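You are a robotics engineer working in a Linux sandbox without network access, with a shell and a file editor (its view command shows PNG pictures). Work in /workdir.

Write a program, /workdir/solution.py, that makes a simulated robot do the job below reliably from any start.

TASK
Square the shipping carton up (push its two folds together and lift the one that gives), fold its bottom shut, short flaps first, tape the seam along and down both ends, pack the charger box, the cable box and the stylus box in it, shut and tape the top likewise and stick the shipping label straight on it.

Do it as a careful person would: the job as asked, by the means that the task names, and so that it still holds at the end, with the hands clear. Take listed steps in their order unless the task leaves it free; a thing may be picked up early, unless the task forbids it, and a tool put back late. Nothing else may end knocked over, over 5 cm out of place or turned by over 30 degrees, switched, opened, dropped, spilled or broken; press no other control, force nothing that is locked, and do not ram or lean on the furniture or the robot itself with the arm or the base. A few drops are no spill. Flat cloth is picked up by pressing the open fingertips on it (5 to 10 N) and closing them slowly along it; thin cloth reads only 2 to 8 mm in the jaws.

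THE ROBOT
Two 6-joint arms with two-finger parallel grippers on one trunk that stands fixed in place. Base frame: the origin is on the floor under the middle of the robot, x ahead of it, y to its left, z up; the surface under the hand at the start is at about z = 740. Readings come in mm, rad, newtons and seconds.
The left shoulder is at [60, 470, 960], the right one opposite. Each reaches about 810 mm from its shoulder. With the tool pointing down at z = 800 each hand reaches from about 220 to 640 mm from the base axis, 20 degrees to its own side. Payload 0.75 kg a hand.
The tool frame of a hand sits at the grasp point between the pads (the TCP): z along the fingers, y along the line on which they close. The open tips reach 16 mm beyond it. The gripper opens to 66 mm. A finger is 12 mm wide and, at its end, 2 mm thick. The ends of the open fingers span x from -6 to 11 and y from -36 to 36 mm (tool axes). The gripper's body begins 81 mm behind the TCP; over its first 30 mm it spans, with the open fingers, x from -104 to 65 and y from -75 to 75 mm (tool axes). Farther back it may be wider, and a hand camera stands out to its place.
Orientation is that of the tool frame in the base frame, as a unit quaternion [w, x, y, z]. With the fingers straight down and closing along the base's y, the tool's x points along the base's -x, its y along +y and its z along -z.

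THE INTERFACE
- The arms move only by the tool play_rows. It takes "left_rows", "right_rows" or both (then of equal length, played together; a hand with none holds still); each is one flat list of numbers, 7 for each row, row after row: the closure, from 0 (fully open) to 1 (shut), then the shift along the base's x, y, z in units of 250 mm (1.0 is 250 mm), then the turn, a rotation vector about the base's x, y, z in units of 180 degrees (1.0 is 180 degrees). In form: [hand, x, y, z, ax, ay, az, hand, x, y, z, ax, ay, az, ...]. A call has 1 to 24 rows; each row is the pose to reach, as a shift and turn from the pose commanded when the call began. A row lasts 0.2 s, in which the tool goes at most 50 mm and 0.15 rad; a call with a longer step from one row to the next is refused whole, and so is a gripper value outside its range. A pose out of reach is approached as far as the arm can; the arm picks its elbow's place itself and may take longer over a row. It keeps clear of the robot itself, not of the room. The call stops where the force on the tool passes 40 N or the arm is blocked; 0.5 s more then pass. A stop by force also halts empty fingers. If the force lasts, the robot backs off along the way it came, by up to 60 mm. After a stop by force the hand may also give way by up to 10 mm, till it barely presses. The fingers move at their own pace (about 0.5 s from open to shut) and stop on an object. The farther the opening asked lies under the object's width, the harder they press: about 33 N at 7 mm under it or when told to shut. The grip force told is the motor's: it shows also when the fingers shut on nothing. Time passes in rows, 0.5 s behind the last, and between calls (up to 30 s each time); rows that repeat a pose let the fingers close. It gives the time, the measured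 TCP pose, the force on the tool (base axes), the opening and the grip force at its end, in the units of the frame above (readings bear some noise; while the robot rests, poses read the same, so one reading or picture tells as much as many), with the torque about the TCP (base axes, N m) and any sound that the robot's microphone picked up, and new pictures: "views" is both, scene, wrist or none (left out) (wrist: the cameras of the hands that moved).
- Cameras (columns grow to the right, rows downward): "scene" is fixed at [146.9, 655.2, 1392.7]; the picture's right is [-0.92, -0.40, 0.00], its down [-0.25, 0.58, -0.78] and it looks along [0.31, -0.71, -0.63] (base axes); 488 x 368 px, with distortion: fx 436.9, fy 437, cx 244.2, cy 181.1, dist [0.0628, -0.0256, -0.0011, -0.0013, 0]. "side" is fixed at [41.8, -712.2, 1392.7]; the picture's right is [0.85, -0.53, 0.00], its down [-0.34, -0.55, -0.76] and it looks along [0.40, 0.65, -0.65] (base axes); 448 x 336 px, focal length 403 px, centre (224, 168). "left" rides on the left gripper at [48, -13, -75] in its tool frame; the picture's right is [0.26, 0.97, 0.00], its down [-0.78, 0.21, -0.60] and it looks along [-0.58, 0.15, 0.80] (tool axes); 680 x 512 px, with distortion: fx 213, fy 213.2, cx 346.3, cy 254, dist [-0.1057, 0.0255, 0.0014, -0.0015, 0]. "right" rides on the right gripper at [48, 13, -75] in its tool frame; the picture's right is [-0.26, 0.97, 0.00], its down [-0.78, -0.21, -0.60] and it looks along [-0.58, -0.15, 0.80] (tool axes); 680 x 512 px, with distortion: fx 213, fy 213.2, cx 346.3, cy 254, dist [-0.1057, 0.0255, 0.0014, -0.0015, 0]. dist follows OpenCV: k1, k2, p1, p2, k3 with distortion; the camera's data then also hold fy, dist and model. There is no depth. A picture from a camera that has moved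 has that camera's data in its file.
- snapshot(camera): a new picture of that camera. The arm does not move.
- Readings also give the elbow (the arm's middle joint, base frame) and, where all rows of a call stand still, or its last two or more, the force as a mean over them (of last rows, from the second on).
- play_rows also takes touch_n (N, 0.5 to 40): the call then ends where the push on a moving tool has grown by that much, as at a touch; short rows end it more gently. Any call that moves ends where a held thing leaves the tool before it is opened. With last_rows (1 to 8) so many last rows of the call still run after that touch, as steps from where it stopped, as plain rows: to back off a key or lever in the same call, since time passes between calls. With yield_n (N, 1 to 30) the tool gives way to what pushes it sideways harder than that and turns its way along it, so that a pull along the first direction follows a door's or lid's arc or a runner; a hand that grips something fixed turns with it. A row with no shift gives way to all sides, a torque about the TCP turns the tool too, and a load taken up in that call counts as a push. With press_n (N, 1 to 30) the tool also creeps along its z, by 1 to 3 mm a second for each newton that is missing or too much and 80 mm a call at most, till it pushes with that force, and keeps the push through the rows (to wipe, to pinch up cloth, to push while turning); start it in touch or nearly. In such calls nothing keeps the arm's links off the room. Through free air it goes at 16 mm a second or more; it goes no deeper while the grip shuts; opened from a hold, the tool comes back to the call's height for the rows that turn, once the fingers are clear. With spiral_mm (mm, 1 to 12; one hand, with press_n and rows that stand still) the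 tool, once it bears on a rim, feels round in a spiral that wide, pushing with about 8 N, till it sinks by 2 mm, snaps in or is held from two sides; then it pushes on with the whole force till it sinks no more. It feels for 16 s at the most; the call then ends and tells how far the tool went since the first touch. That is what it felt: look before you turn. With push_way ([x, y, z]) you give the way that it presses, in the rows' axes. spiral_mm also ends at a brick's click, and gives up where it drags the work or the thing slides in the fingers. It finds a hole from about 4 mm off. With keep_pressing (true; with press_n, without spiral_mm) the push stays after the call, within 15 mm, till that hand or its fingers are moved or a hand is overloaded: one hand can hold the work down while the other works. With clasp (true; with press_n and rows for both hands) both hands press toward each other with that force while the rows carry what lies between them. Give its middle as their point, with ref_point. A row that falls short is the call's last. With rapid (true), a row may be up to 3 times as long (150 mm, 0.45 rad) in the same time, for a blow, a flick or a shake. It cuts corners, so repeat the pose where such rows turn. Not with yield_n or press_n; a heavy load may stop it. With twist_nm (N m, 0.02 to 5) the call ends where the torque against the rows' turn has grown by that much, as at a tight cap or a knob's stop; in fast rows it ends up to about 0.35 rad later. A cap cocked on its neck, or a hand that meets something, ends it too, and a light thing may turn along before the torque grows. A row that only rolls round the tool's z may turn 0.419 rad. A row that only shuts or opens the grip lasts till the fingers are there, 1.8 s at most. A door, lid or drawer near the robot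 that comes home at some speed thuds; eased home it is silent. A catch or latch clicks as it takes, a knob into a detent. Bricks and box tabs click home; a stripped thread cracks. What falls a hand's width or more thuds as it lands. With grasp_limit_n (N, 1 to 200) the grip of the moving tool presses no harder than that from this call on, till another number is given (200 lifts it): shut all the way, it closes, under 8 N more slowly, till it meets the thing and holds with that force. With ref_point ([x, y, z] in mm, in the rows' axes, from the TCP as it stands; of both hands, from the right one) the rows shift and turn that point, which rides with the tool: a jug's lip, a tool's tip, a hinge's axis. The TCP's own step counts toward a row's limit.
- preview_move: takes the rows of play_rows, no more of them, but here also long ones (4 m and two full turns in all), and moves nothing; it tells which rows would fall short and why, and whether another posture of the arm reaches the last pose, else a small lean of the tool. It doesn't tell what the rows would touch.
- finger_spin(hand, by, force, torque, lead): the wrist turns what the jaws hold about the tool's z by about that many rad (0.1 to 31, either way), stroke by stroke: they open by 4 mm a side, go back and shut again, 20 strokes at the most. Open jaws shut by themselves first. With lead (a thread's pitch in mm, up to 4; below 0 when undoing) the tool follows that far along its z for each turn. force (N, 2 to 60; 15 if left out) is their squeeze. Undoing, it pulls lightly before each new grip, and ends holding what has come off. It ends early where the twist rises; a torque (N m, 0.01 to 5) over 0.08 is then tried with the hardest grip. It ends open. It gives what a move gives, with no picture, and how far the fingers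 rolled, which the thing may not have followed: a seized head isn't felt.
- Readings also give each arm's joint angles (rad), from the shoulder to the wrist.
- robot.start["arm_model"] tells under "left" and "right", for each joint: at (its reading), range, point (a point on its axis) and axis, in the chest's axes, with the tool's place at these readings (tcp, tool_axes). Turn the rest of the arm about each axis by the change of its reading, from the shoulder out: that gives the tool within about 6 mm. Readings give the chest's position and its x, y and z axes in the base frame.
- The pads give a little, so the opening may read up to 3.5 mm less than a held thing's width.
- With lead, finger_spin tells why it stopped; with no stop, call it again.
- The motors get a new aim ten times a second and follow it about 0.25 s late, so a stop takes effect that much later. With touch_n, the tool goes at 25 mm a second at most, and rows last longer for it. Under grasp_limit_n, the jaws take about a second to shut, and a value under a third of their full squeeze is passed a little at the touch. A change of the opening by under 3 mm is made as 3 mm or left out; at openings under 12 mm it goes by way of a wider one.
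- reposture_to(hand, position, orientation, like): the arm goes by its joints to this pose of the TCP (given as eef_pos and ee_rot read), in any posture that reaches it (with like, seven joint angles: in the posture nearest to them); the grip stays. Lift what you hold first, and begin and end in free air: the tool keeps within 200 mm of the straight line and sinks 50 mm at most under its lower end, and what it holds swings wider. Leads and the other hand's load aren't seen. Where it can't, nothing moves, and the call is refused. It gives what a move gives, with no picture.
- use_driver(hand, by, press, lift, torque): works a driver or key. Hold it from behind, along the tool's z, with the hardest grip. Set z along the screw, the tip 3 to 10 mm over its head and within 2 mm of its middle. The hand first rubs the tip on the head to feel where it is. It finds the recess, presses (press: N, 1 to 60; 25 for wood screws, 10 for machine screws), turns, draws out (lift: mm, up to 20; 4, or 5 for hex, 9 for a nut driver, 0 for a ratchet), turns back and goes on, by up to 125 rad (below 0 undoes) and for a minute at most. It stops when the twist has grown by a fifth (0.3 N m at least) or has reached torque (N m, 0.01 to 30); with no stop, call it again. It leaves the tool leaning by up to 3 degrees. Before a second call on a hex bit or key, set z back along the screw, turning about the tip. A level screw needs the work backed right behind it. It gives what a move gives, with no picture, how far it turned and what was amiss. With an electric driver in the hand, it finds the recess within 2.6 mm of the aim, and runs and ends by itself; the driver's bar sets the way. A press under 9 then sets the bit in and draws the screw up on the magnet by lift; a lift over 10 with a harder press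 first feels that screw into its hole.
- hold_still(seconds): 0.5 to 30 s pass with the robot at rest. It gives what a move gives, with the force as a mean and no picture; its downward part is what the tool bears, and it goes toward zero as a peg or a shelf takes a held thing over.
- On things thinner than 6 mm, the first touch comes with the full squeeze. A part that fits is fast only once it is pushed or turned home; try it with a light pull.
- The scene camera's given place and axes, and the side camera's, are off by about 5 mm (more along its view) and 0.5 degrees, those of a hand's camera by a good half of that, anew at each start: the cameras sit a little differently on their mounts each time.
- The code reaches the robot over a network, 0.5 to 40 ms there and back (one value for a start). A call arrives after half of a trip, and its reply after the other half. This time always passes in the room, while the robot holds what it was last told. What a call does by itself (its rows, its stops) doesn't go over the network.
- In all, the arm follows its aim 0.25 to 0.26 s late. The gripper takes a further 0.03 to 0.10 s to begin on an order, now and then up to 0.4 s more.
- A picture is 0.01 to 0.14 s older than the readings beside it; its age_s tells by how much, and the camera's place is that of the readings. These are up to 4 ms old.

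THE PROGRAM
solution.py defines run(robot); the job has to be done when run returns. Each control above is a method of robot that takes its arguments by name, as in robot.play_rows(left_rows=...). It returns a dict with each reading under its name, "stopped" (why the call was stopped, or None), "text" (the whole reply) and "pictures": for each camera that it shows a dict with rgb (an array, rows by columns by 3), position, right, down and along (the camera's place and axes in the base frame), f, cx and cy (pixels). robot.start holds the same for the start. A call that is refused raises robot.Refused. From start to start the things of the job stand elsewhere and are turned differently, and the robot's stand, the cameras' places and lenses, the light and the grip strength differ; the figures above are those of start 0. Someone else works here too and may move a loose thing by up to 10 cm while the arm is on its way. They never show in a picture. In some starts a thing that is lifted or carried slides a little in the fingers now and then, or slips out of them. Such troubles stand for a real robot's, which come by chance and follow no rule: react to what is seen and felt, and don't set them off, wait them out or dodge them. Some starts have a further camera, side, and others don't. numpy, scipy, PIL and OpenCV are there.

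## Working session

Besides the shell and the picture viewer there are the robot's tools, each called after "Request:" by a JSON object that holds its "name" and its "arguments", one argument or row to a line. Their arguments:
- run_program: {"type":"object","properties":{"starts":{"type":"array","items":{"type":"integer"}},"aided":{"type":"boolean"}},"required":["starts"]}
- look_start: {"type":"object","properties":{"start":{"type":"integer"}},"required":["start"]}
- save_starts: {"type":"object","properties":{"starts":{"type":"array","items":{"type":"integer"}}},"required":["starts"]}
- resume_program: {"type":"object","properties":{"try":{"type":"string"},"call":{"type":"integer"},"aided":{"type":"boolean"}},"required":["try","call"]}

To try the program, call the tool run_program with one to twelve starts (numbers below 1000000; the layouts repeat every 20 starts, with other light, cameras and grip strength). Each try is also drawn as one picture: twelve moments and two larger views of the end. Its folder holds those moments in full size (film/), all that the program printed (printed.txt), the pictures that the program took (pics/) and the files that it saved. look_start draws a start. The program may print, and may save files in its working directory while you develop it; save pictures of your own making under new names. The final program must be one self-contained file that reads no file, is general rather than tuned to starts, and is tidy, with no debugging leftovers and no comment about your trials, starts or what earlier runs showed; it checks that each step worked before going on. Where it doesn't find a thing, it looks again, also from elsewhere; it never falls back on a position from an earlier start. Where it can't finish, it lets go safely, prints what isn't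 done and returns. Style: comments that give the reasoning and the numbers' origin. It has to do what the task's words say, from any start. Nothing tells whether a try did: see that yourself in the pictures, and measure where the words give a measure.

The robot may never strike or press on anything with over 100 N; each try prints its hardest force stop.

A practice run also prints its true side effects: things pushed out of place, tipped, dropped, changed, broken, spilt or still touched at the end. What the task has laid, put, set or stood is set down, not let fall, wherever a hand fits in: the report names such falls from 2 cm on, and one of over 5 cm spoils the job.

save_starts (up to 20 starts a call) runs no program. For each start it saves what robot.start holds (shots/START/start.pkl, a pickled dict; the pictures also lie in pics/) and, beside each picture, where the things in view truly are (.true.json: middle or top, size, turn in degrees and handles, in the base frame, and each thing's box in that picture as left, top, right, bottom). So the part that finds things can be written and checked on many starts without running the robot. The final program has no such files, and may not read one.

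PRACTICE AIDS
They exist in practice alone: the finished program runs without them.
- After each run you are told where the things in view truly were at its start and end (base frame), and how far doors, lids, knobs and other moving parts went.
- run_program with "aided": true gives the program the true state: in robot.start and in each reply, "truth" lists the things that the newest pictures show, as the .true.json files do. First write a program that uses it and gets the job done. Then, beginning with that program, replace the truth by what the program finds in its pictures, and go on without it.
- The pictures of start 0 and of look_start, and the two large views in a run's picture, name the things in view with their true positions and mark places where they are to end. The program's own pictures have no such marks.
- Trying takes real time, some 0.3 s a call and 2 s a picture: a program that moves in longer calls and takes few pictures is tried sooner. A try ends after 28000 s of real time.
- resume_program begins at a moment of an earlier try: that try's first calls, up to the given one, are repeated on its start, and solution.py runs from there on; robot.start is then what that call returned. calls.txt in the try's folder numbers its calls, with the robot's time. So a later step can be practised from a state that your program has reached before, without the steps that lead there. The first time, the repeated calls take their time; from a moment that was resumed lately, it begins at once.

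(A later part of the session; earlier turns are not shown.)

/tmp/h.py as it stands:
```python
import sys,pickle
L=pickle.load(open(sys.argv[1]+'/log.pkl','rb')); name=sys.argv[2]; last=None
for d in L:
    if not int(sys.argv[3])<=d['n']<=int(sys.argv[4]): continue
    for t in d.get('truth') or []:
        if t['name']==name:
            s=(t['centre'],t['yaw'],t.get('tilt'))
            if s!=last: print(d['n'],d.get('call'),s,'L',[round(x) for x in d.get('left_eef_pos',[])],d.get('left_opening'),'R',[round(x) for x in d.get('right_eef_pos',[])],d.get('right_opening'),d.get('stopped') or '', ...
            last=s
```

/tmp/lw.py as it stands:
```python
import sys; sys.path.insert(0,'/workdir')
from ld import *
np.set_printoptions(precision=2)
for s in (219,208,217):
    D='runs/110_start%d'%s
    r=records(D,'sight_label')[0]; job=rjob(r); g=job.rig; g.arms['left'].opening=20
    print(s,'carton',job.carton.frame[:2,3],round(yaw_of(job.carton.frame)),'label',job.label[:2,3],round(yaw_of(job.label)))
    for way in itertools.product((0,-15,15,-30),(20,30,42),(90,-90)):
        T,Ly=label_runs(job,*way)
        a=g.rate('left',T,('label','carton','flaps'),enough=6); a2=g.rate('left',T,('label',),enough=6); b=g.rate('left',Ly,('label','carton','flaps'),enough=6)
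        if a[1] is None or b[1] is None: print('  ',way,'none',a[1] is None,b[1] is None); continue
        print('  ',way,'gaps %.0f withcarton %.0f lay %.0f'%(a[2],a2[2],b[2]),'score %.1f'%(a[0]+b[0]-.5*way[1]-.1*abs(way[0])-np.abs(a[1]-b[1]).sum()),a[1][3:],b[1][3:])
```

```bash
cd /workdir && cat src/58_sight.py src/56_see_held.py; cat ld.py
```

```text
# ------------------------------------------------------------------- looking

def survey_views(rig, attempt=0):
    """Views of the whole table; each further attempt takes them from other places."""
    views = []
    for hand, spots in (("right", ((330, -270, 80), (620, -250, 55), (420, -590, 80))),
                        ("left", ((300, 40, 88), (520, 40, 65), (380, 300, 85)))):
        park(rig, HANDS[hand == "left"])
        for x, y, dip in spots:
            target = vec(x + (0, 40, -40)[attempt], y + (0, 90, -90)[attempt], TABLE)
            gaze(rig, hand, target, (0, 20 * SIDE[hand]), (dip,), 340 if dip > 60 else 420, (0, 180))
            views.append(look(rig, hand))
    park(rig, "left")
    return views + [look(rig, name) for name in rig.fixed]


def seek(job, name, spot, views=None):
    """Look over the table, again and again, till spot finds its thing in the views."""
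    if not (views and spot(views)) and not any(spot(survey_views(job.rig, attempt)) for attempt in range(3)):
        raise Failed("the %s is not found" % name)


def table_top(job):
    return job.front, job.front + 600, -900, job.left_edge - 15


def survey(job):
    rig = job.rig
    # Till the things are found, the arms keep above the low ones and away from the leaflet at the back.
    rig.things["unknown"] = [block(shift(400, 0, TABLE), (1000, 2000, 180)), block(shift(780, -200, TABLE), (500, 1200, 540))]
    flat, views = calibrate(rig)
    job.lay_flat(flat)
    views += survey_views(rig)
    shade(job, views)
    find_table(job, views)
    seek(job, "leaflet", lambda v: spot_leaflet(job, v), views)
    seek(job, "label", lambda v: spot_label(job, v, table_top(job)), views)
    seek_gun(job, views)
    job.gun_place = job.gun
    for box in job.boxes.values():
        seek(job, box.name, lambda v: spot_box(job, v, table_top(job), box, [box.size]), views)
    del rig.things["unknown"]


def sight_box(job, hand, box):
    """Is the box still under this hand? If so, its place is known more exactly."""
    return spot_box(job, [look(job.rig, hand)], around(box.frame, 110), box, [box.size])


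def find_box(job, box):
    """A box that has fallen may lie on any face, and also in the carton."""
    if job.carton and job.carton.turned and shows_inside(job, box):
        return job.put_inside(box)
    length, width, height = BOXES[box.name]
    sizes = [(length, width, height), (length, height, width)] + [(width, height, length)] * (length < 100)
    seek(job, box.name, lambda views: spot_box(job, views, table_top(job), box, sizes))


def sight_flat(job):
    rig = job.rig
    park(rig, "left")
    for reach, dip in ((130, 80), (250, 70), (250, 88)):
        gaze(rig, "right", job.flat[:3, 3], (0, 20), (dip,), 330, (0, 180))
        views = look_round(rig)
        shade(job, views, "carton")
        region = around(job.flat, reach)
        flat = find_flat(views[1], region[:2], region[2:], yaw_of(job.flat) + vec(-45, 46))
        flat, share = fit_lying(views, CARD, flat, lambda eye: flat_outline()[:10], (10, 6, 3))
        print('   flat share %.2f' % share)
        if share > 0.5:
            return job.lay_flat(flat)
    raise Failed("the flat carton is not found")


def carton_views(job, hands, distance=350):
    """Views from all cameras; these hands first turn theirs to the carton."""
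    middle = at(job.carton.frame, (0, 0, 25))
    for hand in hands:
        gaze(job.rig, hand, middle, np.array((65, 80)) * SIDE[hand], (45,), distance)
    views = look_round(job.rig)
    shade(job, views, "carton", "flaps", "worked flaps")
    return views


def sight_carton(job, hands=HANDS):
    """A true fit explains 60 to 85 % of the visible edges, one that is a centimetre off about half."""
    for distance, reach, least in ((350, 120, 0.58), (400, 270, 0.45)):
        views = carton_views(job, hands, distance)
        carton, share = measure_carton(views, job.carton, 36)
        if share < 0.68:
            wider = [measure_carton(views, guess, reach) for guess in [job.carton] + job.doubts]
            carton, share = surest([(carton, share)] + wider)
        print('   carton share %.2f' % share)
        if share > least:
            job.doubts = []
            job.set_carton(carton)
            return views
    raise Failed("the carton is not found")


def shows_inside(job, box):
    """Does the box's colour show in the carton, on a third of its narrow side at least?"""
    gaze(job.rig, "right", job.carton.frame[:3, 3], (0, 30), (80, 88), 230, (0, 180, 90, -90))
    view = look(job.rig, "right")
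    x, y = np.meshgrid(np.arange(-70, 71, CELL), np.arange(-105, 106, CELL))
    points = at(job.carton.frame, np.dstack([x, y, np.full(x.shape, 30 - RIM[LEFT])]))
    pixels = view.project(points)
    area = CELL ** 2 * (view.sees(pixels) & (view.like(BOX_COLOURS[box.name], pixels) > 0.5)).sum()
    print('   inside', box.name, area)
    return area > BOXES[box.name][0] * BOXES[box.name][2] / 3


def seek_gun(job, views=None):
    seek(job, "tape gun", lambda v: spot_gun(job, v, table_top(job)), views)


def sight_gun(job):
    """Does the gun still lie where it was thought to? One on its back may not show from so near."""
    before = job.gun
    if spot_gun(job, [look(job.rig, "right")], around(job.gun, 200)) or before[2, 2] < 0:
        return gap(before, job.gun)[0] < 25
    seek_gun(job)
    return False


def sight_hold(job):
    view, tool = look(job.rig, "right"), job.rig.arms["right"].tool
    view.free[:] = 1
    gun, share = fit_hold(view, tool @ job.hold)
    print('   hold share %.2f' % share)
    if share < 0.4:
        raise Failed("the tape gun is not in the hand")
    set_hold(job, inv(tool) @ gun)


def sight_label(job):
    gaze(job.rig, "left", job.label[:3, 3], (-20, -50), (65,), 170, (0, 180, 90, -90))
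    if not spot_label(job, [look(job.rig, "left")], around(job.label, 170)):
        seek(job, "label", lambda views: spot_label(job, views, table_top(job)))


def sight_label_end(job, least):
    """Is the label still before the left hand? The arm's errors change with its posture, so the side and
    the height at which it shows from here are the ones that count; its distance is not seen as well."""
    view = look(job.rig, "left")
    shade(job, [view], "label", "feeder")
    (along, aside, _, rise), share = fit_label_end(view, job.label)
    print('   label end', along, aside, rise, 'share %.2f' % share)
    if still_there := share > least and abs(along) < 17:
        job.put_label(job.label @ shift(0, aside, rise))
    return still_there


def sight_held_label(job):
    """How the label sits in the left hand, which holds it over the carton."""
    pinch = over_carton(job, *LAYING[0][:2])
    gaze(job.rig, "right", at(pinch, (40, 0, -30)), (90,), (60, 70), 170, (0, 180))
    slide, share = fit_held_label(look(job.rig, "right"), pinch)
    if share < 0.4:
        raise Failed("the label is not in the hand")
    return slide


def sight_stuck_label(job):
    """The label in the carton's frame; None if it is not on the carton."""
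    label, share = find_label(sight_carton(job), 2 * TOP, around(job.carton.frame, 150))
    print('   stuck label share %.2f' % share)
    return inv(job.carton.frame) @ label if share > 0.4 else None


# ------------------------------------------------- seeing what a hand holds
# What the right hand's camera shows of the gun: the handle, and the end and sides of the plate under the roll.

GRIP = [(-48, -28, -12), (-100, -28, -12), (-152, -28, -12), (-152, -7, -12), (-100, -7, -12), (-48, -7, -12)]
PLATE = [(-9, -34, -29), (-39, -31, -29), (-39, 23, -29), (-9, 23.4, -29)]


def swung(gun, d):
    """The gun shifted in its own axes and turned by degrees about the grip."""
    return gun @ pose(HANDLE + d[:3], rot_of(np.radians(d[3:]))) @ pose(-HANDLE)


def fit_hold(view, gun):
    """The held gun's pose: it can swing about the fingertips, slide between them, and has some play.
    Its red handle gives that roughly, the sharp edges of its plate exactly."""
    def fit(image, edges, starts, reaches):
        points, tangents = edge_points(edges, 10)

        def outline(d, _):
            return at(swung(gun, d), points), tangents @ swung(gun, d)[:3, :3].T, np.ones(len(points), bool)

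        signed = image.ndim == 2
        return surest(fit_edges([view], [image], outline, d, (12, 3, 8, 3, 20, 8), reaches, signed, 0.5 * signed) for d in starts)

    handle, plate = list(zip(GRIP, GRIP[1:])), [((-39, -29, -25), (-39, 21, -25)), *zip(PLATE, PLATE[1:])]
    d, _ = fit(view.tones @ np.float32(REDDER), handle + [((-39, -9, -25), (-39, -26, -25))],
               [vec(0, 0, 0, 0, lean, 0) for lean in (0, -20, 20)], (15, 12, 8, 5, 3))
    d, share = fit(view.rgb / np.float32(100), handle + 2 * plate, [d + vec(x, 0, 0, 0, 0, 0) for x in (0, -3, 3)],
                   (6, 6, 4, 3, 2, 1, 0.7, 0.7))
    return swung(gun, d), share


def fit_held_label(view, pinch):
    """How the label has slid and turned about the level frame at its pinch; it slopes down from there by some 30 degrees."""
    points, tangents = edge_points(label_edges(), 10)

    def outline(d, _):
        label = pinch @ flat_pose(*d[:3], 0) @ turn(EY, d[3]) @ turn(EX, d[4]) @ shift(-PINCH, 0, 0)
        return at(label, points), tangents @ label[:3, :3].T, np.ones(len(points), bool)

    d, share = surest(fit_edges([view], [view.tones @ np.float32(WHITER)], outline, (0, 0, yaw, 30, 0), (5, 8, 12, 15, 6),
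                                (16, 12, 8, 5, 3), noise=1.5) for yaw in (0, -12, 12))
    print('   held label', d, 'share %.2f' % share)
    return flat_pose(*d[:3], 0), share
import glob,pickle,json,os
for f in sorted(glob.glob("/workdir/src/*.py")): exec(compile(open(f).read(),f,"exec"))
from mont import mont
np.set_printoptions(precision=2,suppress=True,linewidth=200)
def last(k=1): return sorted(glob.glob('runs/*'))[-k]
def rpose(r,h):
    w,x,y,z=r[h+'_ee_rot']; return pose(r[h+'_eef_pos'],Rotation.from_quat([x,y,z,w]).as_matrix())
def q6(r,h): return np.array(r[h+'_joint angles'])[[0,1,3,4,5,6]]
def things(s):
    T={}
    for f in glob.glob(f'shots/{s}/pics/*.true.json'):
        for t in json.load(open(f))['things']: T[t['name']]=t
    return T
def load(D): return pickle.load(open(D+'/log.pkl','rb'))
def plane(v,T,u0,u1,v0,v1,s=2,grid=20,gain=1.0):
    "picture of the plane z=0 of frame T; columns = T's x, rows = T's y"
    X,Y=np.meshgrid(np.arange(u0,u1,1/s),np.arange(v0,v1,1/s)); P=at(T,np.dstack([X,Y,0*X]))
    im=np.clip(v.sample(v.rgb,v.project(P))*gain,0,255).astype(np.uint8)[:,:,::-1].copy()
    if grid:
        for x in range(-1000,1000,grid):
            if u0<x<u1: im[::3,int((x-u0)*s)]=(0,255,255); cv2.putText(im,str(x),(int((x-u0)*s)+1,10),0,.33,(0,0,255),1)
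            if v0<x<v1: im[int((x-v0)*s),::3]=(0,255,255); cv2.putText(im,str(x),(0,int((x-v0)*s)-1),0,.33,(0,0,255),1)
    return im
def views(f):
    out=[]
    for d in pickle.load(open(f,'rb')):
        v=View.__new__(View); vars(v).update(d); out.append(v)
    return out
def bgr(v): return np.clip(v.rgb,0,255).astype(np.uint8)[:,:,::-1].copy()
exec(open('/workdir/exp/h.py').read().replace('precision=1','precision=1'))
class _R: pass
def replay(D,n):
    "Rig-like state at reply n of run D"
    L=load(D); R=_R(); R.truth={}; R.n=n
    for d in L[:n]:
        for t in d.get('truth') or []: R.truth[t['name']]=dict(t,n=d['n'])
        if 'left_eef_pos' in d: R.start=dict(d,pictures={})
    g=Rig(R); RIG[:]=[g]
    for h in HANDS: g.arms[h].error=L[n-1]['err'][h]
    return g
exec(open('/workdir/exp/go.py').read())
def offline(f):
    S=pickle.load(open(f,'rb')); R=_R(); R.truth=S['truth']; R.n=0; R.start=pickle.load(open('/workdir/shots/0/start.pkl','rb'))
    g=Rig(R); RIG[:]=[g]; g.things=S['things']
    for h in HANDS: vars(g.arms[h]).update(S['arms'][h])
    return restore(g,S)
def records(D,kind=None):
    out=[]
    with open(D+'/data.pkl','rb') as f:
        while True:
            try: r=pickle.load(f)
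            except EOFError: return out
            if kind is None or r['kind']==kind: out.append(r)
def rviews(r):
    out=[]
    for d in r['views']:
        v=View.__new__(View); vars(v).update(d); v.rgb=cv2.imdecode(d['png'],1); v.free=cv2.imdecode(d['fpng'],0); v.prepare(); out.append(v)
    return out
def rjob(r):
    R=_R(); R.truth=r['truth']; R.n=r['n']; R.start=pickle.load(open('/workdir/shots/0/start.pkl','rb'))
    g=Rig(R); RIG[:]=[g]; g.things=dict(r['things']); g.fixed=r['fixed']
    for h in HANDS: vars(g.arms[h]).update(r['arms'][h])
    return restore(g,r)
def survey_dir(s): return sorted(glob.glob('/workdir/runs/07[789]_start%d'%s))[-1]
def drift(D):
    "calibrated frame <- true frame"
    r=next(iter(records(D,'survey'))); t=r['truth']['shipping carton']; F=flat_pose(*t['centre'][:2],t['yaw'])@turn(EZ,90)@shift(0,-74,0)
    return r['job']['flat']@inv(F)
def overlay(v,segs,img=None,size=300,colour=(0,255,0),pad=12,n=12):
    "crop round the segments, with dots on them"
    P=edge_points(segs,n)[0]; px=v.project(P); ok=px[:,0]>-500
    if ok.sum()<3: return np.zeros((size,size,3),np.uint8)
    px=px[ok]; H,W=v.rgb.shape[:2]; lo=np.maximum(px.min(0),0); hi=np.minimum(px.max(0),(W,H)); c=(lo+hi)/2; r=max((hi-lo).max()/2+pad,10); k=size/2/r
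    im=cv2.warpAffine(bgr(v) if img is None else img,np.array([[k,0,size/2-k*c[0]],[0,k,size/2-k*c[1]]]),(size,size),flags=cv2.INTER_LINEAR)
    for p in (px-c)*k+size/2: cv2.circle(im,(int(round(p[0])),int(round(p[1]))),1,colour,-1)
    return im
def tile(ims,cols,f='v/a.png'):
    ims=list(ims)+[np.zeros_like(ims[0])]*(-len(ims)%cols); cv2.imwrite(f,np.vstack([np.hstack(ims[i:i+cols]) for i in range(0,len(ims),cols)]))
```

```bash
cd /workdir && cat src/60_boxes.py; cat exp/go.py; cat exp/chk.py
```

```text
# ------------------------------------------------------------------ the boxes

CONTACT = (2, 0, 12)        # the fingers toe in, so they hold at this point of the tool frame
GENTLE, FIRM = 12, 200      # grip limits in N: for the light boxes, and none


def grasp_on(box, tilt, side):
    """The tool in the box's frame: from above across its width, the tips 13 mm down its sides."""
    return shift(0, 0, box.size[2] / 2 - 9) @ turn(EY, tilt) @ aim((0, 0, 0), -EZ, side * EY) @ pose(-vec(*CONTACT))


def holds_at(job, hand, box, frames, height=70, askew=(0,)):
    """For each grasp how well the hand can take the box, or leave it, at one of these frames: {(tilt, side):
    (merit, joint angles above it, the frame, the opening)}. Jaws that close askew turn the box their way."""
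    rig, found = job.rig, {}
    for tilt, side, frame, yaw in itertools.product((0, 10, -10, 20, -20, 30, -30, 45, -45), (1, -1), frames, askew):
        frame, opening = frame @ turn(EZ, yaw), min(box.size[1] + 16 + abs(yaw), 66)
        tool = frame @ grasp_on(box, tilt, side)
        merit, q, room = rig.rate(hand, [moved(tool, height * EZ), tool], (box.name, "arm"), opening - 9 * (height > 70), 9)
        merit -= 0.05 * abs(tilt)
        if room > -3 and merit > found.get((tilt, side), (-np.inf,))[0]:
            found[tilt, side] = merit, q, frame, opening
    return found


def pickups(job, hand, box):
    return holds_at(job, hand, box, [box.frame]) or holds_at(job, hand, box, [box.frame], askew=(25, -25))


def poke(job, name, points, headings):
    """Lead a shut fingertip through these points. Gives the hand that did, or None if neither gets at them."""
    rig = job.rig
    runs = [[tipped(p, heading, dip, roll) for p in [points[0] + 55 * EZ, *points, points[-1] + 55 * EZ]]
            for heading in headings for dip in (55, 75) for roll in (0, 90, 180, -90)]
    gap_, hand = max((rig.best(hand, runs, (name, "table", "arm"), 0)[2], hand) for hand in HANDS)
    if gap_ < 0:
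        return None
    park(rig, HANDS[hand == "left"])
    rig.grip({hand: 0}, grasp_limit_n=FIRM)
    rig.move({hand: runs[rig.approach(hand, runs, (name, "table"))][1:]}, 50)
    rig.grip({hand: 66})
    return hand


def topple(job, name, top, way):
    """Push over a thing that has come to stand on its edge: this way, or the other if it has more room to fall."""
    def crowding(way):
        ball = np.r_[(top + 75 * way)[:2], TABLE + 30, 55]
        return -min(clearance(ball[None], job.rig.blocks((name, "table"))), ball[0] - job.front - 20, 0)

    if not any(poke(job, name, [top - 45 * w, top + 30 * w], np.degrees(np.arctan2(w[1], w[0])) + np.arange(-90, 91, 45))
               for w in sorted((way, -way), key=crowding)):
        raise Failed("no hand gets at the %s" % name)


def nudge(job, box):
    """Slide a box that no hand can carry 40 mm toward the open middle of the table, with a fingertip pressed on
    its top. False if it lies there already, or no hand gets at it."""
    to_middle = vec(job.front + 110, 30, box.frame[2, 3]) - box.frame[:3, 3]

    def merit(way):
        balls = np.vstack([box.balls(moved(box.frame, s * way + z * EZ)) for s in (0.5, 1) for z in (0, 60)])
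        return min(clearance(balls, job.rig.blocks((box.name, "table"))), 8) - 0.3 * np.linalg.norm(to_middle - way)

    way = max((at(turn(EZ, yaw), 40 * EX) for yaw in range(0, 360, 30)), key=merit)
    # Behind the middle the tip does not roll the box over; 7 mm of overlap make about 5 N.
    tip = at(box.frame, (0, 0, box.size[2] / 2 - 7)) - way / 6
    if np.linalg.norm(to_middle) < 25 or not (hand := poke(job, box.name, [tip, tip + way], range(0, 360, 45))):
        return False
    job.put(box, moved(box.frame, way))
    if not sight_box(job, hand, box):
        find_box(job, box)
    return True


def free_spots(job, box, keep_out, near):
    """Places on the table for the box, those nearest to a point first. The fingers need 18 mm beside it,
    and 32 mm to be sure of missing a higher neighbour."""
    things, rated = job.rig.blocks((box.name, "table")), []
    for x, y, yaw in itertools.product(range(220, 600, 20), range(-160, 440, 20), (0, 45, 90, 135)):
        spot = flat_pose(x, y, yaw, TABLE + box.size[2] / 2)
        balls = box.balls(spot)
        to_edge = min(balls[:, 0].min() - job.front, job.left_edge - balls[:, 1].max()) - box.size[1] / 2
        if to_edge > 10 and clearance(balls, things + keep_out) > 18:
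            rated.append((np.linalg.norm(near - (x, y)) + 6 * max(32 - clearance(balls, things), 0), spot))
    return [spot for _, spot in sorted(rated, key=lambda r: r[0])]


def carry(job, hand, box, starts, ends):
    """Take the box and set it down, by the best grasp that both ends allow; False if there is none.
    If the box has moved or gets lost, it is looked for anew."""
    rig, arm = job.rig, job.rig.arms[hand]
    if not starts.keys() & ends.keys():
        return False
    way = max(starts.keys() & ends.keys(), key=lambda k: starts[k][0] + ends[k][0] - 2 * np.abs(starts[k][1] - ends[k][1]).sum())
    (_, above, seen, opening), (_, over, end, _), grasp, planned = starts[way], ends[way], grasp_on(box, *way), box.frame
    print('   carry',hand,box.name,way,round(yaw_of(inv(planned)@seen)),'merits %.0f %.0f'%(starts[way][0],ends[way][0]),end[:2,3].round())
    park(rig, HANDS[hand == "left"])
    rig.grip({hand: 66}, grasp_limit_n=FIRM)
    rig.travel(hand, above)
    # The second look comes at the last moment, with the fingertips just over the box.
    for height in (27, 0):
        seen_again = sight_box(job, hand, box)
        # A camera that sees only one end of the box may misplace it by 20 mm along its length.
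        off = inv(planned) @ box.frame
        if not seen_again or np.any(np.abs([*off[:2, 3], yaw_of(off)]) > (25, 15, 12)):
            return lost(job, hand, box)
        arm.opening = opening
        rig.move({hand: moved(box.frame @ inv(planned) @ seen @ grasp, height * EZ)}, 60, rest=3)
        if height:
            rig.settle(hand)
    rig.grip({hand: 0}, grasp_limit_n=GENTLE)
    del rig.things[box.name]
    arm.load = box.balls(inv(grasp))
    taken = arm.goal
    try:
        rig.move({hand: moved(taken, 70 * EZ)})
        rig.travel(hand, over)
        rig.move({hand: moved(end @ grasp, 25 * EZ)})
        rig.settle(hand)
    except Failed:
        # Empty fingers take a second to shut.
        rig.grip({hand: 0}, rest=6)
        if arm.width > 12:
            rig.travel(hand, above)
            end, over = taken @ inv(grasp), above
    if arm.width < 12:
        job.put(box, box.frame)
        return lost(job, hand, box)
    rig.line({hand: end @ grasp}, 50)
    rig.grip({hand: min(arm.width + 8, 66)}, grasp_limit_n=FIRM)
    arm.load = NO_LOAD
    job.put(box, flat_pose(*end[:2, 3], yaw_of(end), end[2, 3]))
    rig.move({hand: arm.true(over)})
    if job.carton and np.all(np.abs(at(inv(job.carton.frame), end[:3, 3])) < (WIDE / 2, LONG / 2, TOP)):
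        find_box(job, box)
    return True


def lost(job, hand, box):
    arm = job.rig.arms[hand]
    arm.load = NO_LOAD
    job.rig.grip({hand: 66}, grasp_limit_n=FIRM)
    job.rig.move({hand: moved(arm.goal, max(TABLE + 85 - arm.goal[2, 3], 0) * EZ)})
    find_box(job, box)
    return True


def put_aside(job, hand, box, keep_out, near, suits):
    """Carry the box to a free spot near a point that suits what comes next; False if that cannot be done."""
    starts = pickups(job, hand, box)
    spots = free_spots(job, box, keep_out, near)[:250] if starts else []
    return any(carry(job, hand, box, starts, holds_at(job, hand, box, [spot, spot @ turn(EZ, 180)]))
               for spot in spots if suits(spot))


def clear_away(job, keep_out):
    """Move the boxes that lie in the zones of the work to the left part of the table; the right hand brings to the
    middle those that the left one does not reach. Later the carton would bar the way to them."""
    for _ in range(12):
        in_way = [box for box in job.boxes.values()
                  if clearance(box.balls(box.frame), keep_out) < 0 or not pickups(job, "left", box)]
        in_way.sort(key=lambda box: -box.frame[1, 3])
        if not (any(put_aside(job, "left", box, keep_out, vec(job.front + 120, 260), lambda spot: True) for box in in_way)
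                or any(put_aside(job, "right", box, [], vec(job.front + 80, 0), lambda spot: holds_at(job, "left", box, [spot]))
                       for box in in_way if not pickups(job, "left", box))
                or any(nudge(job, box) for box in in_way)):
            return


def packed_frames(job, box):
    """Where a box is let go. The stylus and cable boxes lie side by side and the charger box across both, which
    leaves the short flaps room to swing. Off the middle the hand leans, to keep its body between the flaps."""
    floor = job.carton.frame @ shift(0, 0, -RIM[LEFT] + 4 + box.size[2] / 2)
    if box.name == "charger box":
        return [floor @ shift(0, 0, job.boxes["cable box"].size[2]) @ turn(EZ, yaw) for yaw in (0, 180)]
    side = -1 if box.name == "stylus box" else 1
    return [floor @ shift(26 * side, 0, box.size[1] / 2 * np.sin(np.radians(lean)))
            @ turn(EY, -side * lean) @ turn(EZ, yaw) for lean in (8, 13) for yaw in (90, -90)]


def pack(job):
    """Only the right hand reaches into the carton; the left one brings it the boxes that lie too far."""
    for box in job.boxes.values():
        for _ in range(8):
            if box.packed:
                break
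            # On its end it would be too tall for the flaps.
            if box.size[2] > 60:
                topple(job, box.name, at(box.frame, (0, 0, box.size[2] / 2 - 12)), box.frame[:3, 1])
                find_box(job, box)
                continue
            park(job.rig, "left")
            sight_carton(job, ["right"])
            if astray(job):
                true_up(job)
                continue
            inside = holds_at(job, "right", box, packed_frames(job, box), 200)
            if not (carry(job, "right", box, pickups(job, "right", box), inside) or any(
                    put_aside(job, hand, box, [], vec(job.front + 80, 0),
                              lambda spot: holds_at(job, "right", box, [spot]).keys() & inside.keys()) for hand in HANDS)
                    or nudge(job, box)):
                raise Failed("no hand can bring the %s" % box.name)
        else:
            raise Failed("the %s is not packed" % box.name)
    sight_carton(job)
def state_of(job):
    import copy; g=job.rig
    return copy.deepcopy(dict(job={a:b for a,b in vars(job).items() if a not in('rig','boxes','carton','doubts')},boxes={n:vars(b) for n,b in job.boxes.items()},carton=vars(job.carton) if job.carton else None,things=g.things,fixed=g.fixed,doubts=[vars(c) for c in job.doubts]))
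def checkpoint(job,k): save(step=k,**state_of(job))
def restore(g,S):
    job=Job(g)
    if S:
        vars(job).update(S['job'])
        for n,b in S['boxes'].items(): vars(job.boxes[n]).update(b)
        if S['carton']: job.carton=Carton(None); vars(job.carton).update(S['carton'])
    return job
_back_off=back_off
def back_off(job):
    import traceback; e=sys.exc_info(); print('#%d TROUBLE'%job.rig.robot.n,repr(e[1]),' '.join('%s:%d'%(f.name,f.lineno) for f in traceback.extract_tb(e[2]))); st(); snap(); _back_off(job)
def main(g,S):
    job=restore(g,S)
    if S: snap()
    for k in range(S.get('step',0),LAST):
        t=time.process_time(); print('==',k,STEPS[k][0]); ok=work_at(job,*STEPS[k]); print('   cpu %.0f t %.0f'%(time.process_time()-t,g.reply['t']),end=' ')
        if not ok: print('GAVE UP at',STEPS[k][0]); print('GAVE UP at',STEPS[k][0],file=sys.__stdout__); break
        checkpoint(job,k+1)
    snap()

# ---- harness: real perception, errors against the truth are logged only
SEEN=[]; _look=look
def look(rig,name):
    v=_look(rig,name); SEEN.append(v); return v
def record(job_,kind,views,**k):
    g=job_.rig; V=[]
    for v in views:
        d={a:b for a,b in vars(v).items() if a not in('rgb','log','free','tones','likeness','grain','coarse','depth')}; d['png']=cv2.imencode('.png',v.rgb.astype(np.uint8))[1]; d['fpng']=cv2.imencode('.png',v.free)[1]; V.append(d)
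    with open('data.pkl','ab') as f: pickle.dump(dict(k,kind=kind,n=g.robot.n,views=V,truth=g.robot.truth),f)
def _err(F,G,per=360): d=inv(G)@F; return 'err %.0f %.0f %.1f'%(d[0,3],d[1,3],wrap(yaw_of(d),per))
def _report(job,name,a):
    T=job.rig.robot.truth
    if not T: return ''
    if name=='survey': return 'front %.0f left %.0f '%(job.front,job.left_edge)+' | '.join([_err(job.flat,flat_now()),_err(job.gun,tpose('red tape gun')@shift(0,2,0)),_err(job.label,tpose('shipping label')@turn(EZ,90))]+[_err(b.frame,tpose(b.name),180) for b in job.boxes.values()])
    if name in('sight_box','find_box'): return _err(a[-1].frame,tpose(a[-1].name),180)+' '+str(a[-1].size)
    if name=='sight_flat': return _err(job.flat,flat_now())
    if name in('sight_gun','seek_gun'): return _err(job.gun,tpose('red tape gun')@shift(0,2,0))
    if name=='sight_label': return _err(job.label,tpose('shipping label')@turn(EZ,90))
    if name=='sight_hold':
        G=true_gun(); F=job.rig.arms['right'].tool@job.hold; return 'lean %.1f (%.1f) handle %s roller err %s'%(lean_of(job.hold),lean_of(inv(job.rig.arms['right'].tool)@G),at(job.hold,HANDLE).round(),(at(inv(G)@F,ROLLER)-ROLLER).round())
    if name=='sight_carton':
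        c=job.carton; t=true_carton(c,job.carton.turned,4); return '%s y%.0f err %s skew %.0f (%.0f) %s (%s)'%(c.frame[:3,3].round(),yaw_of(c.frame),(offset(t.frame,c.frame)*(1,1,1,57,57,57)).round().astype(int),c.skew,t.skew,c.flaps[0].round().astype(int),t.flaps[0].round().astype(int))
    return ''
DEPTH=[0]
def _wrap(name):
    f=globals()[name]
    def g(job,*a):
        if not DEPTH[0]: SEEN.clear()
        S=state_of(job); DEPTH[0]+=1
        try: r=f(job,*a)
        finally:
            DEPTH[0]-=1
            if not DEPTH[0] and (RECORD or sys.exc_info()[0]): record(job,name,SEEN,args=[getattr(x,'name',x) for x in a if not isinstance(x,list)],arms={h:dict(vars(job.rig.arms[h])) for h in HANDS},**S)
        try: print('#%d'%job.rig.robot.n,name,_report(job,name,a))
        except Exception as e: print('#%d'%job.rig.robot.n,name,'no report',repr(e))
        return r
    globals()[name]=g
RECORD=True
for _n in('survey','sight_box','find_box','sight_flat','sight_gun','sight_label','sight_label_end','sight_hold','sight_carton','sight_held_label','seek_gun'): _wrap(_n)
STEPS[0]=(STEPS[0][0],survey)
def watch_gun(job,tag):
    if job.rig.robot.truth: ts(job.carton,str(tuple(x if isinstance(x,str) else int(x) for x in tag)),job.carton.turned)
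def watch_label(job,tag):
    g=job.rig
    if not g.robot.truth: return
    t=g.robot.truth['shipping label']; a=g.arms['left']; c=true_carton(job.carton,True)
    print('#%d'%g.robot.n,tag,'e',offset(a.goal,a.tool)[:3].round(),'label',(at(inv(c.frame),t['centre'])-(0,0,TOP)).round(),'yaw',t['yaw']-round(yaw_of(c.frame)),'tilt',t['tilt'],np.array(t['foot_top_z'])-845,c.frame[:2,3].round())
```

```bash
cd /workdir && time python3 /tmp/lw.py; ls runs | tail -30; ls runs/110_start219
```

```text
219 carton [ 419.19 -214.5 ] 9 label [517.9  112.85] 30
   (0, 20, 90) gaps 9 withcarton 9 lay 89 score 5.1 [-1.26  1.45  0.5 ] [-1.8  -0.4  -0.02]
   (0, 20, -90) gaps 9 withcarton 9 lay 92 score 1.3 [-1.26  1.45 -2.63] [ 1.32  0.37 -0.  ]
   (0, 30, 90) gaps 8 withcarton 8 lay 89 score 2.7 [-1.12  1.36  0.42] [-1.8  -0.4  -0.02]
   (0, 30, -90) gaps 8 withcarton 8 lay 92 score 1.7 [ 2.02 -1.39  0.44] [ 1.32  0.37 -0.  ]
   (0, 42, 90) gaps 6 withcarton 6 lay 89 score -2.3 [-0.93  1.27  0.3 ] [-1.8  -0.4  -0.02]
   (0, 42, -90) gaps 6 withcarton 6 lay 92 score -4.3 [ 2.21 -1.3   0.32] [ 1.32  0.37 -0.  ]
   (-15, 20, 90) gaps 9 withcarton 9 lay 90 score 0.8 [-1.46  1.2   0.65] [-1.92 -0.79  0.13]
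   (-15, 20, -90) gaps 9 withcarton 9 lay 84 score 0.3 [ 1.67 -1.24  0.67] [1.21 0.77 0.15]
   (-15, 30, 90) gaps 8 withcarton 8 lay 89 score -3.5 [-1.3   1.09  0.52] [-1.9  -0.79  0.11]
   (-15, 30, -90) gaps 8 withcarton 8 lay 84 score -4.6 [ 1.83 -1.12  0.53] [1.22 0.76 0.13]
   (-15, 42, 90) gaps 6 withcarton 6 lay 88 score -8.1 [-1.07  0.98  0.3 ] [-1.88 -0.76  0.08]
   (-15, 42, -90) gaps 6 withcarton 6 lay 86 score -9.9 [ 2.07 -1.02  0.31] [1.24 0.73 0.1 ]
   (15, 20, 90) none True True
   (15, 20, -90) none True True
   (15, 30, 90) none True True
   (15, 30, -90) none True True
   (15, 42, 90) none True True
   (15, 42, -90) none True True
   (-30, 20, 90) none False True
   (-30, 20, -90) none False True
   (-30, 30, 90) none False True
   (-30, 30, -90) none False True
   (-30, 42, 90) none False True
   (-30, 42, -90) none False True
208 carton [ 409.91 -208.75] 9 label [476.08  47.62] 20
   (0, 20, 90) gaps 9 withcarton -5 lay 80 score 5.6 [-1.28  1.44  0.6 ] [-1.67 -0.34 -0.04]
   (0, 20, -90) gaps 9 withcarton 9 lay 74 score 0.9 [-1.28  1.44 -2.53] [ 1.46  0.36 -0.02]
   (0, 30, 90) gaps 8 withcarton 8 lay 80 score 3.2 [-1.13  1.35  0.52] [-1.67 -0.34 -0.04]
   (0, 30, -90) gaps 8 withcarton 8 lay 74 score 1.4 [ 2.01 -1.33  0.53] [ 1.46  0.36 -0.02]
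   (0, 42, 90) gaps 6 withcarton 6 lay 80 score -1.9 [-0.94  1.26  0.39] [-1.67 -0.34 -0.04]
   (0, 42, -90) gaps 6 withcarton 6 lay 74 score -4.8 [ 2.2  -1.24  0.4 ] [ 1.46  0.36 -0.02]
   (-15, 20, 90) gaps 9 withcarton 9 lay 60 score 4.7 [-1.49  1.19  0.76] [-1.83 -0.72  0.13]
   (-15, 20, -90) gaps 9 withcarton 9 lay 56 score 4.6 [ 1.64 -1.18  0.78] [1.3  0.74 0.15]
   (-15, 30, 90) gaps 8 withcarton 8 lay 60 score 0.1 [-1.33  1.08  0.62] [-1.82 -0.71  0.11]
   (-15, 30, -90) gaps 8 withcarton 8 lay 56 score -0.7 [ 1.81 -1.06  0.63] [1.31 0.74 0.13]
   (-15, 42, 90) gaps 6 withcarton 6 lay 61 score -5.3 [-1.08  0.98  0.39] [-1.79 -0.69  0.09]
   (-15, 42, -90) gaps 6 withcarton 6 lay 57 score -6.9 [ 2.05 -0.96  0.4 ] [1.33 0.71 0.1 ]
   (15, 20, 90) none True True
   (15, 20, -90) none True True
   (15, 30, 90) none True True
   (15, 30, -90) none True True
   (15, 42, 90) none True True
   (15, 42, -90) none True True
   (-30, 20, 90) none False True
   (-30, 20, -90) none False True
   (-30, 30, 90) none False True
   (-30, 30, -90) none False True
   (-30, 42, 90) none False True
   (-30, 42, -90) none False True
217 carton [ 388.11 -209.66] 11 label [583.49  -6.39] 0
   (0, 20, 90) gaps 9 withcarton -15 lay 65 score 5.7 [-1.54  1.    0.5 ] [-1.55 -0.28 -0.14]
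   (0, 20, -90) gaps 9 withcarton 9 lay 92 score 1.6 [-1.55  1.   -2.62] [ 1.57  0.31 -0.12]
   (0, 30, 90) gaps 8 withcarton 4 lay 65 score 2.3 [-1.29  0.93  0.29] [-1.55 -0.28 -0.14]
   (0, 30, -90) gaps 8 withcarton 8 lay 92 score -0.6 [ 1.84 -0.9   0.3 ] [ 1.57  0.31 -0.12]
   (0, 42, 90) gaps 6 withcarton 6 lay 65 score -3.5 [-0.96  0.92 -0.03] [-1.55 -0.28 -0.14]
   (0, 42, -90) gaps 6 withcarton 6 lay 92 score -7.2 [ 2.18 -0.88 -0.02] [ 1.57  0.31 -0.12]
   (-15, 20, 90) gaps 9 withcarton 7 lay 90 score 3.6 [ 1.22 -0.75 -2.38] [-1.75 -0.65  0.04]
   (-15, 20, -90) gaps 9 withcarton 9 lay 88 score 4.3 [-1.94  0.77 -2.36] [1.38 0.69 0.06]
   (-15, 30, 90) gaps 8 withcarton 8 lay 89 score 2.0 [-1.6   0.64  0.45] [-1.73 -0.65  0.02]
   (-15, 30, -90) gaps 8 withcarton 8 lay 87 score 1.1 [ 1.53 -0.61  0.47] [1.4  0.68 0.04]
   (-15, 42, 90) gaps 6 withcarton 6 lay 87 score -3.3 [-1.06  0.6  -0.09] [-1.71 -0.62 -0.  ]
   (-15, 42, -90) gaps 6 withcarton 6 lay 87 score -5.7 [ 2.07 -0.57 -0.08] [1.42 0.66 0.01]
   (15, 20, 90) none True False
   (15, 20, -90) none True False
   (15, 30, 90) none True False
   (15, 30, -90) none True False
   (15, 42, 90) none True True
   (15, 42, -90) none True True
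   (-30, 20, 90) none False True
   (-30, 20, -90) none False True
   (-30, 30, 90) none False True
   (-30, 30, -90) none False True
   (-30, 42, 90) gaps 6 withcarton 6 lay 77 score -11.6 [-1.1   0.31 -0.25] [-1.75 -0.95  0.08]
   (-30, 42, -90) gaps 6 withcarton 6 lay 75 score -15.0 [ 2.03 -0.28 -0.25] [1.38 0.98 0.11]
105_start118
106_start102
106_start122
106_start142
107_start102
107_start109
107_start112
107_start113
107_start114
107_start122
107_start125
108_start108
108_start109
108_start128
108_start129
108_start149
109_start204
109_start206
109_start208
109_start209
109_start210
109_start211
109_start212
110_start200
110_start206
110_start208
110_start211
110_start217
110_start219
110_start231
calls.txt
data.pkl
film
film.png
log.pkl
out.txt
pics
printed.txt
solution.py
state_1008.pkl
state_183.pkl
state_204.pkl
state_306.pkl
state_485.pkl
state_541.pkl
state_559.pkl
state_715.pkl
state_72.pkl
state_790.pkl
real	0m1.571s
user	0m1.679s
sys	0m0.096s
```

```bash
cd /workdir && grep -n -A14 "== 10" runs/110_start219/out.txt | cut -c1-420; cat tr.py; cat exp/h.py
```

```text
414:== 10 labelling
415-   carton share 0.75
416-#1012 sight_carton [ 419. -214.  792.] y9 err [-8 -3  0  0  0 -1] skew 3 (2) [90 90 90 90] ([90 90 90 91])
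417-   stuck label share 0.35
418-   label share 0.86
419-#1016 sight_label err -6 -1 0.1
420-   label way (0, 20, 90)
421-   label end -5.182717734118712 0.6336930873669172 2.0592932195729516 share 0.80
422-#1020 sight_label_end 
423-Trouble with labelling: it found no way there; nothing moved.
424-#1027 TROUBLE Refused('it found no way there; nothing moved') work_at:2709 stick_label:2515 lay_label:2500 fetch_label:2481 travel:499 <genexpr>:499 reposture:505 f:2736 call:68 _answer:54
425-#1027  l[ 439 -128 1184] e[ 2  1 -1] F[ 0 -2 -5] w0 r[ 302 -384 1121] e[-1  0  8] F[4 1 2] w50 C [ 503 -197  792] y-81 t90 wall 87,87 b:89?,89?,90?,90? t:90,90,90,90
426-   carton share 0.75
427-#1038 sight_carton [ 419. -214.  792.] y9 err [-8 -2  0  0  0  0] skew 3 (2) [90 90 90 90] ([90 90 90 91])
428-   carton share 0.75
import sys
from ld import *
# tr.py RUN a b : per-call trace
D=sys.argv[1] if not sys.argv[1].isdigit() else glob.glob('runs/%03d_*'%int(sys.argv[1]))[0]
a,b=int(sys.argv[2]),int(sys.argv[3]); L=load(D)
for n in range(a,min(b,len(L))+1):
    g=replay(D,n) if n==a else g
    d=L[n-1]
    for t in d.get('truth') or []: g.robot.truth[t['name']]=dict(t,n=n)
    g.robot.n=n
    if 'left_eef_pos' in d: g.take(d)
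    T=g.robot.truth; o='#%d %s'%(n,d['call'][:4])
    for h in HANDS:
        A=g.arms[h]; o+=' %s%s F%s w%.0f'%(h[0],at(A.tool,(2,0,14)).round().astype(int),A.force.round().astype(int),A.width)
    c=T.get('shipping carton'); P='shipping carton '
    w=lambda n_: '%d'%T[P+n_]['now']+('' if T[P+n_]['n']==n else '?') if P+n_ in T else '-'
    if c: o+=f" C{np.array(c['centre']).astype(int)} y{c['yaw']:.0f} t{c['tilt']}{'' if c['n']==n else '?'} W{w('left wall')}"+''.join(' '+e[0]+':'+','.join(w(s+' '+e+' flap') for s in('left','right','front','back')) for e in('bottom','top'))
    print(o,d.get('heard') or '',(d.get('stopped') or '')[:40])

import pickle,sys,json,time
np.set_printoptions(precision=1,suppress=True,linewidth=200)
class Rec:
    def __init__(s,robot): s.robot=robot; s.start=robot.start; s.log=[]; s.n=0; s.truth={}; s.upd(robot.start); s.Refused=robot.Refused
    def upd(s,r):
        for t in r.get('truth') or []:
            o=s.truth.get(t['name'])
            if o and RIG and t['name'] in('shipping carton','red tape gun','shipping label','label feeder','leaflet',*BOXES) and np.linalg.norm(np.subtract(t['centre'],o['centre']))>15 and abs(t['centre'][2]-o['centre'][2])<3 and 'right_eef_pos' in r and min(r['left_opening'],r['right_opening'])>-1 and min(np.linalg.norm(np.subtract(r[h+'_eef_pos'],t['centre'])) for h in HANDS)>(0 if t['name']!='shipping carton' else 0) and t['foot_top_z'][0]<745+75*('label' in t['name']): print('  #%d SLID'%s.n,t['name'],o['centre'],o['yaw'],'->',t['centre'],t['yaw'],'since',o['n'])
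            s.truth[t['name']]=dict(t,n=s.n)
    def __getattr__(s,k):
        def f(**a):
            r=getattr(s.robot,k)(**a); s.n+=1; s.upd(r); d=dict(r); d.pop('pictures',None); d['n']=s.n; d['call']=k
            if RIG: d['err']={h:RIG[0].arms[h].error.copy() for h in HANDS}
            s.log.append(d)
            if r.get('stopped'): print('  #%d STOP'%s.n,r['stopped'])
            for l in r['text'].split('\n'):
                if ('reach' in l or not l.startswith(('t:','heard','left','right','chest','truth','stopped','stops so far'))) and l.strip() and k!='snapshot': print('  #%d'%s.n,l[:200])
            return r
        return f
RIG=[]
def DOWN(*p): return aim(p,-EZ,EY)
def st(tag=''):
    g=RIG[0]; T=g.robot.truth; o='#%d %s'%(g.robot.n,tag)
    for h in HANDS:
        a=g.arms[h]; e=offset(a.goal,a.tool); o+=f" {h[0]}{a.tool[:3,3].round().astype(int)} e{e[:3].round().astype(int)} F{a.force.round().astype(int)} w{a.width:.0f}"
    c=T.get('shipping carton'); P='shipping carton '
    w=lambda n: '%d'%T[P+n]['now']+('' if T[P+n]['n']==g.robot.n else '?') if P+n in T else '-'
    if c: o+=f" C {np.array(c['centre']).astype(int)} y{c['yaw']:.0f} t{c['tilt']}{'' if c['n']==g.robot.n else '?'} wall {w('left wall')},{w('right wall')}"+''.join(' '+e[0]+':'+','.join(w(s+' '+e+' flap') for s in('left','right','front','back')) for e in('bottom','top'))
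    print(o)
def snap(*cams):
    for c in cams or ('scene',): RIG[0].robot.snapshot(camera=c)
def save(**k):
    g=RIG[0]; pickle.dump(dict(k,arms={h:dict(vars(g.arms[h])) for h in HANDS},things=g.things,fixed=g.fixed,n=g.robot.n+BASE[0],truth=g.robot.truth),open('state_%d.pkl'%(g.robot.n+BASE[0]),'wb')); print('saved at',g.robot.n+BASE[0])
BASE=[0]
def run(robot):
    R=Rec(robot); R.start=dict(R.start,pictures=R.start.get('pictures') or {}); g=Rig(R); RIG.append(g); so=sys.stdout; sys.stdout=open('out.txt','w'); S={}
    if STATE:
        S=pickle.loads(STATE); g.things=S['things']; g.fixed=S.get('fixed',g.fixed); BASE[0]=S['n']
        for k,t in S['truth'].items(): R.truth.setdefault(k,dict(t,n=-1))
        for h in HANDS:
            vars(g.arms[h]).update(S['arms'][h])
            if 'trim' in S['arms'][h]: del g.arms[h].trim; g.arms[h].sent=g.arms[h].command(g.arms[h].q)
    try: main(g,S)
    except Exception:
        import traceback; traceback.print_exc(file=sys.stdout); print('EXC',file=so)
    finally: sys.stdout.close(); sys.stdout=so; pickle.dump(R.log,open('log.pkl','wb'))
def tpose(name):
    t=RIG[0].robot.truth[name]; return flat_pose(t['centre'][0],t['centre'][1],t['yaw'],t['centre'][2])
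def direction(heading,dip): return (turn(EZ,heading)@turn(EY,dip))[:3,0]
def sr(tag=''):
    g=RIG[0]; a=g.arms['right']; e=offset(a.goal,a.tool); print(f"#{g.robot.n} {tag} r{a.tool[:3,3].round().astype(int)} e{e[:3].round().astype(int)} {np.degrees(e[3:]).round()} F{a.force.round().astype(int)} w{a.width:.1f}")
def flat_now():
    return tpose('shipping carton')@turn(EZ,90)@shift(0,-75,-2)
NAMES={NEAR:'front',FAR:'back',LEFT:'left',RIGHT:'right'}
def true_carton(guess,flipped=False,back=1):
    "fit the carton to the truth of the newest reply"
    R=RIG[0].robot; T={k[16:]:t for k,t in R.truth.items() if k.startswith('shipping carton') and t['n']>R.n-back}
    names={NEAR:'back',FAR:'front',LEFT:'left',RIGHT:'right'} if flipped else NAMES; ends=('top','bottom') if flipped else('bottom','top')
    c=Carton(guess.frame,guess.skew); c.flaps=guess.flaps.copy(); pts=[]
    for k,n in names.items():
        w='' if n=='front' else n+' wall'
        if w in T:
            pts.append((k,None,T[w]['centre']))
            if w: c.skew=(90-T[w]['now'] if n=='back' else T[w]['now']-90)*(-1 if flipped else 1)
        for e in(0,1):
            f='%s %s flap'%(n,ends[e])
            if f in T: c.flaps[e,k]=T[f]['now']; pts.append((k,e,T[f]['centre']))
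    def res(d):
        c.frame=nudged(guess.frame,d)
        return np.concatenate([(c.wall(k) if e is None else c.flap(k,e)@shift(0,0,38))[:3,3]-p for k,e,p in pts]+[d[3:]*3])
    fit=optimize.least_squares(res,np.zeros(6)); r=res(fit.x); c.misfit=np.abs(r).max()
    return c
def cs(c,tag='',flipped=False,back=1):
    g=RIG[0]; c=true_carton(c,flipped,back); o='#%d %s'%(g.robot.n,tag)
    for h in HANDS:
        a=g.arms[h]; e=offset(a.goal,a.tool); o+=f" {h[0]} e{e[:3].round().astype(int)} F{a.force.round().astype(int)}"
    print(o,'C',c.frame[:3,3].round().astype(int),np.degrees(rotvec(c.frame)).round().astype(int),'skew %.0f'%c.skew,c.flaps.round().astype(int).tolist(),'mf%.0f'%c.misfit); return c
def true_gun():
    t=RIG[0].robot.truth['red tape gun']; c=np.array(t['centre'],float); h=np.array(t['handles'][0],float); d=unit(c-h)
    z=unit(np.cross(d,RIG[0].arms['right'].tool[:3,1])); x=turn(z,-10.6)[:3,:3]@d; R=np.column_stack([x,np.cross(z,x),z])
    return pose((c+h-R@(-93.5,-17.5,0))/2,R)
def ts(c,tag='',flipped=False):
    g=RIG[0]; heard=g.reply.get('heard'); c=true_carton(c,flipped); G=inv(c.frame)@true_gun(); a=g.arms['right']; e=offset(a.goal,a.tool)
    print('#%d'%g.robot.n,tag,'roller',(at(G,(142,-50,0))-(0,0,52.25)).round(),'phi %.0f lean %.0f'%(np.degrees(np.arctan2(G[1,0],-G[2,0])),np.degrees(np.arcsin(G[0,0]))),'play %.0f'%np.degrees(np.arcsin((inv(a.tool)@true_gun())[1,0])),'e',e[:3].round(),'C',c.frame[:2,3].round(),round(yaw_of(c.frame)),heard or '')
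    return c
```

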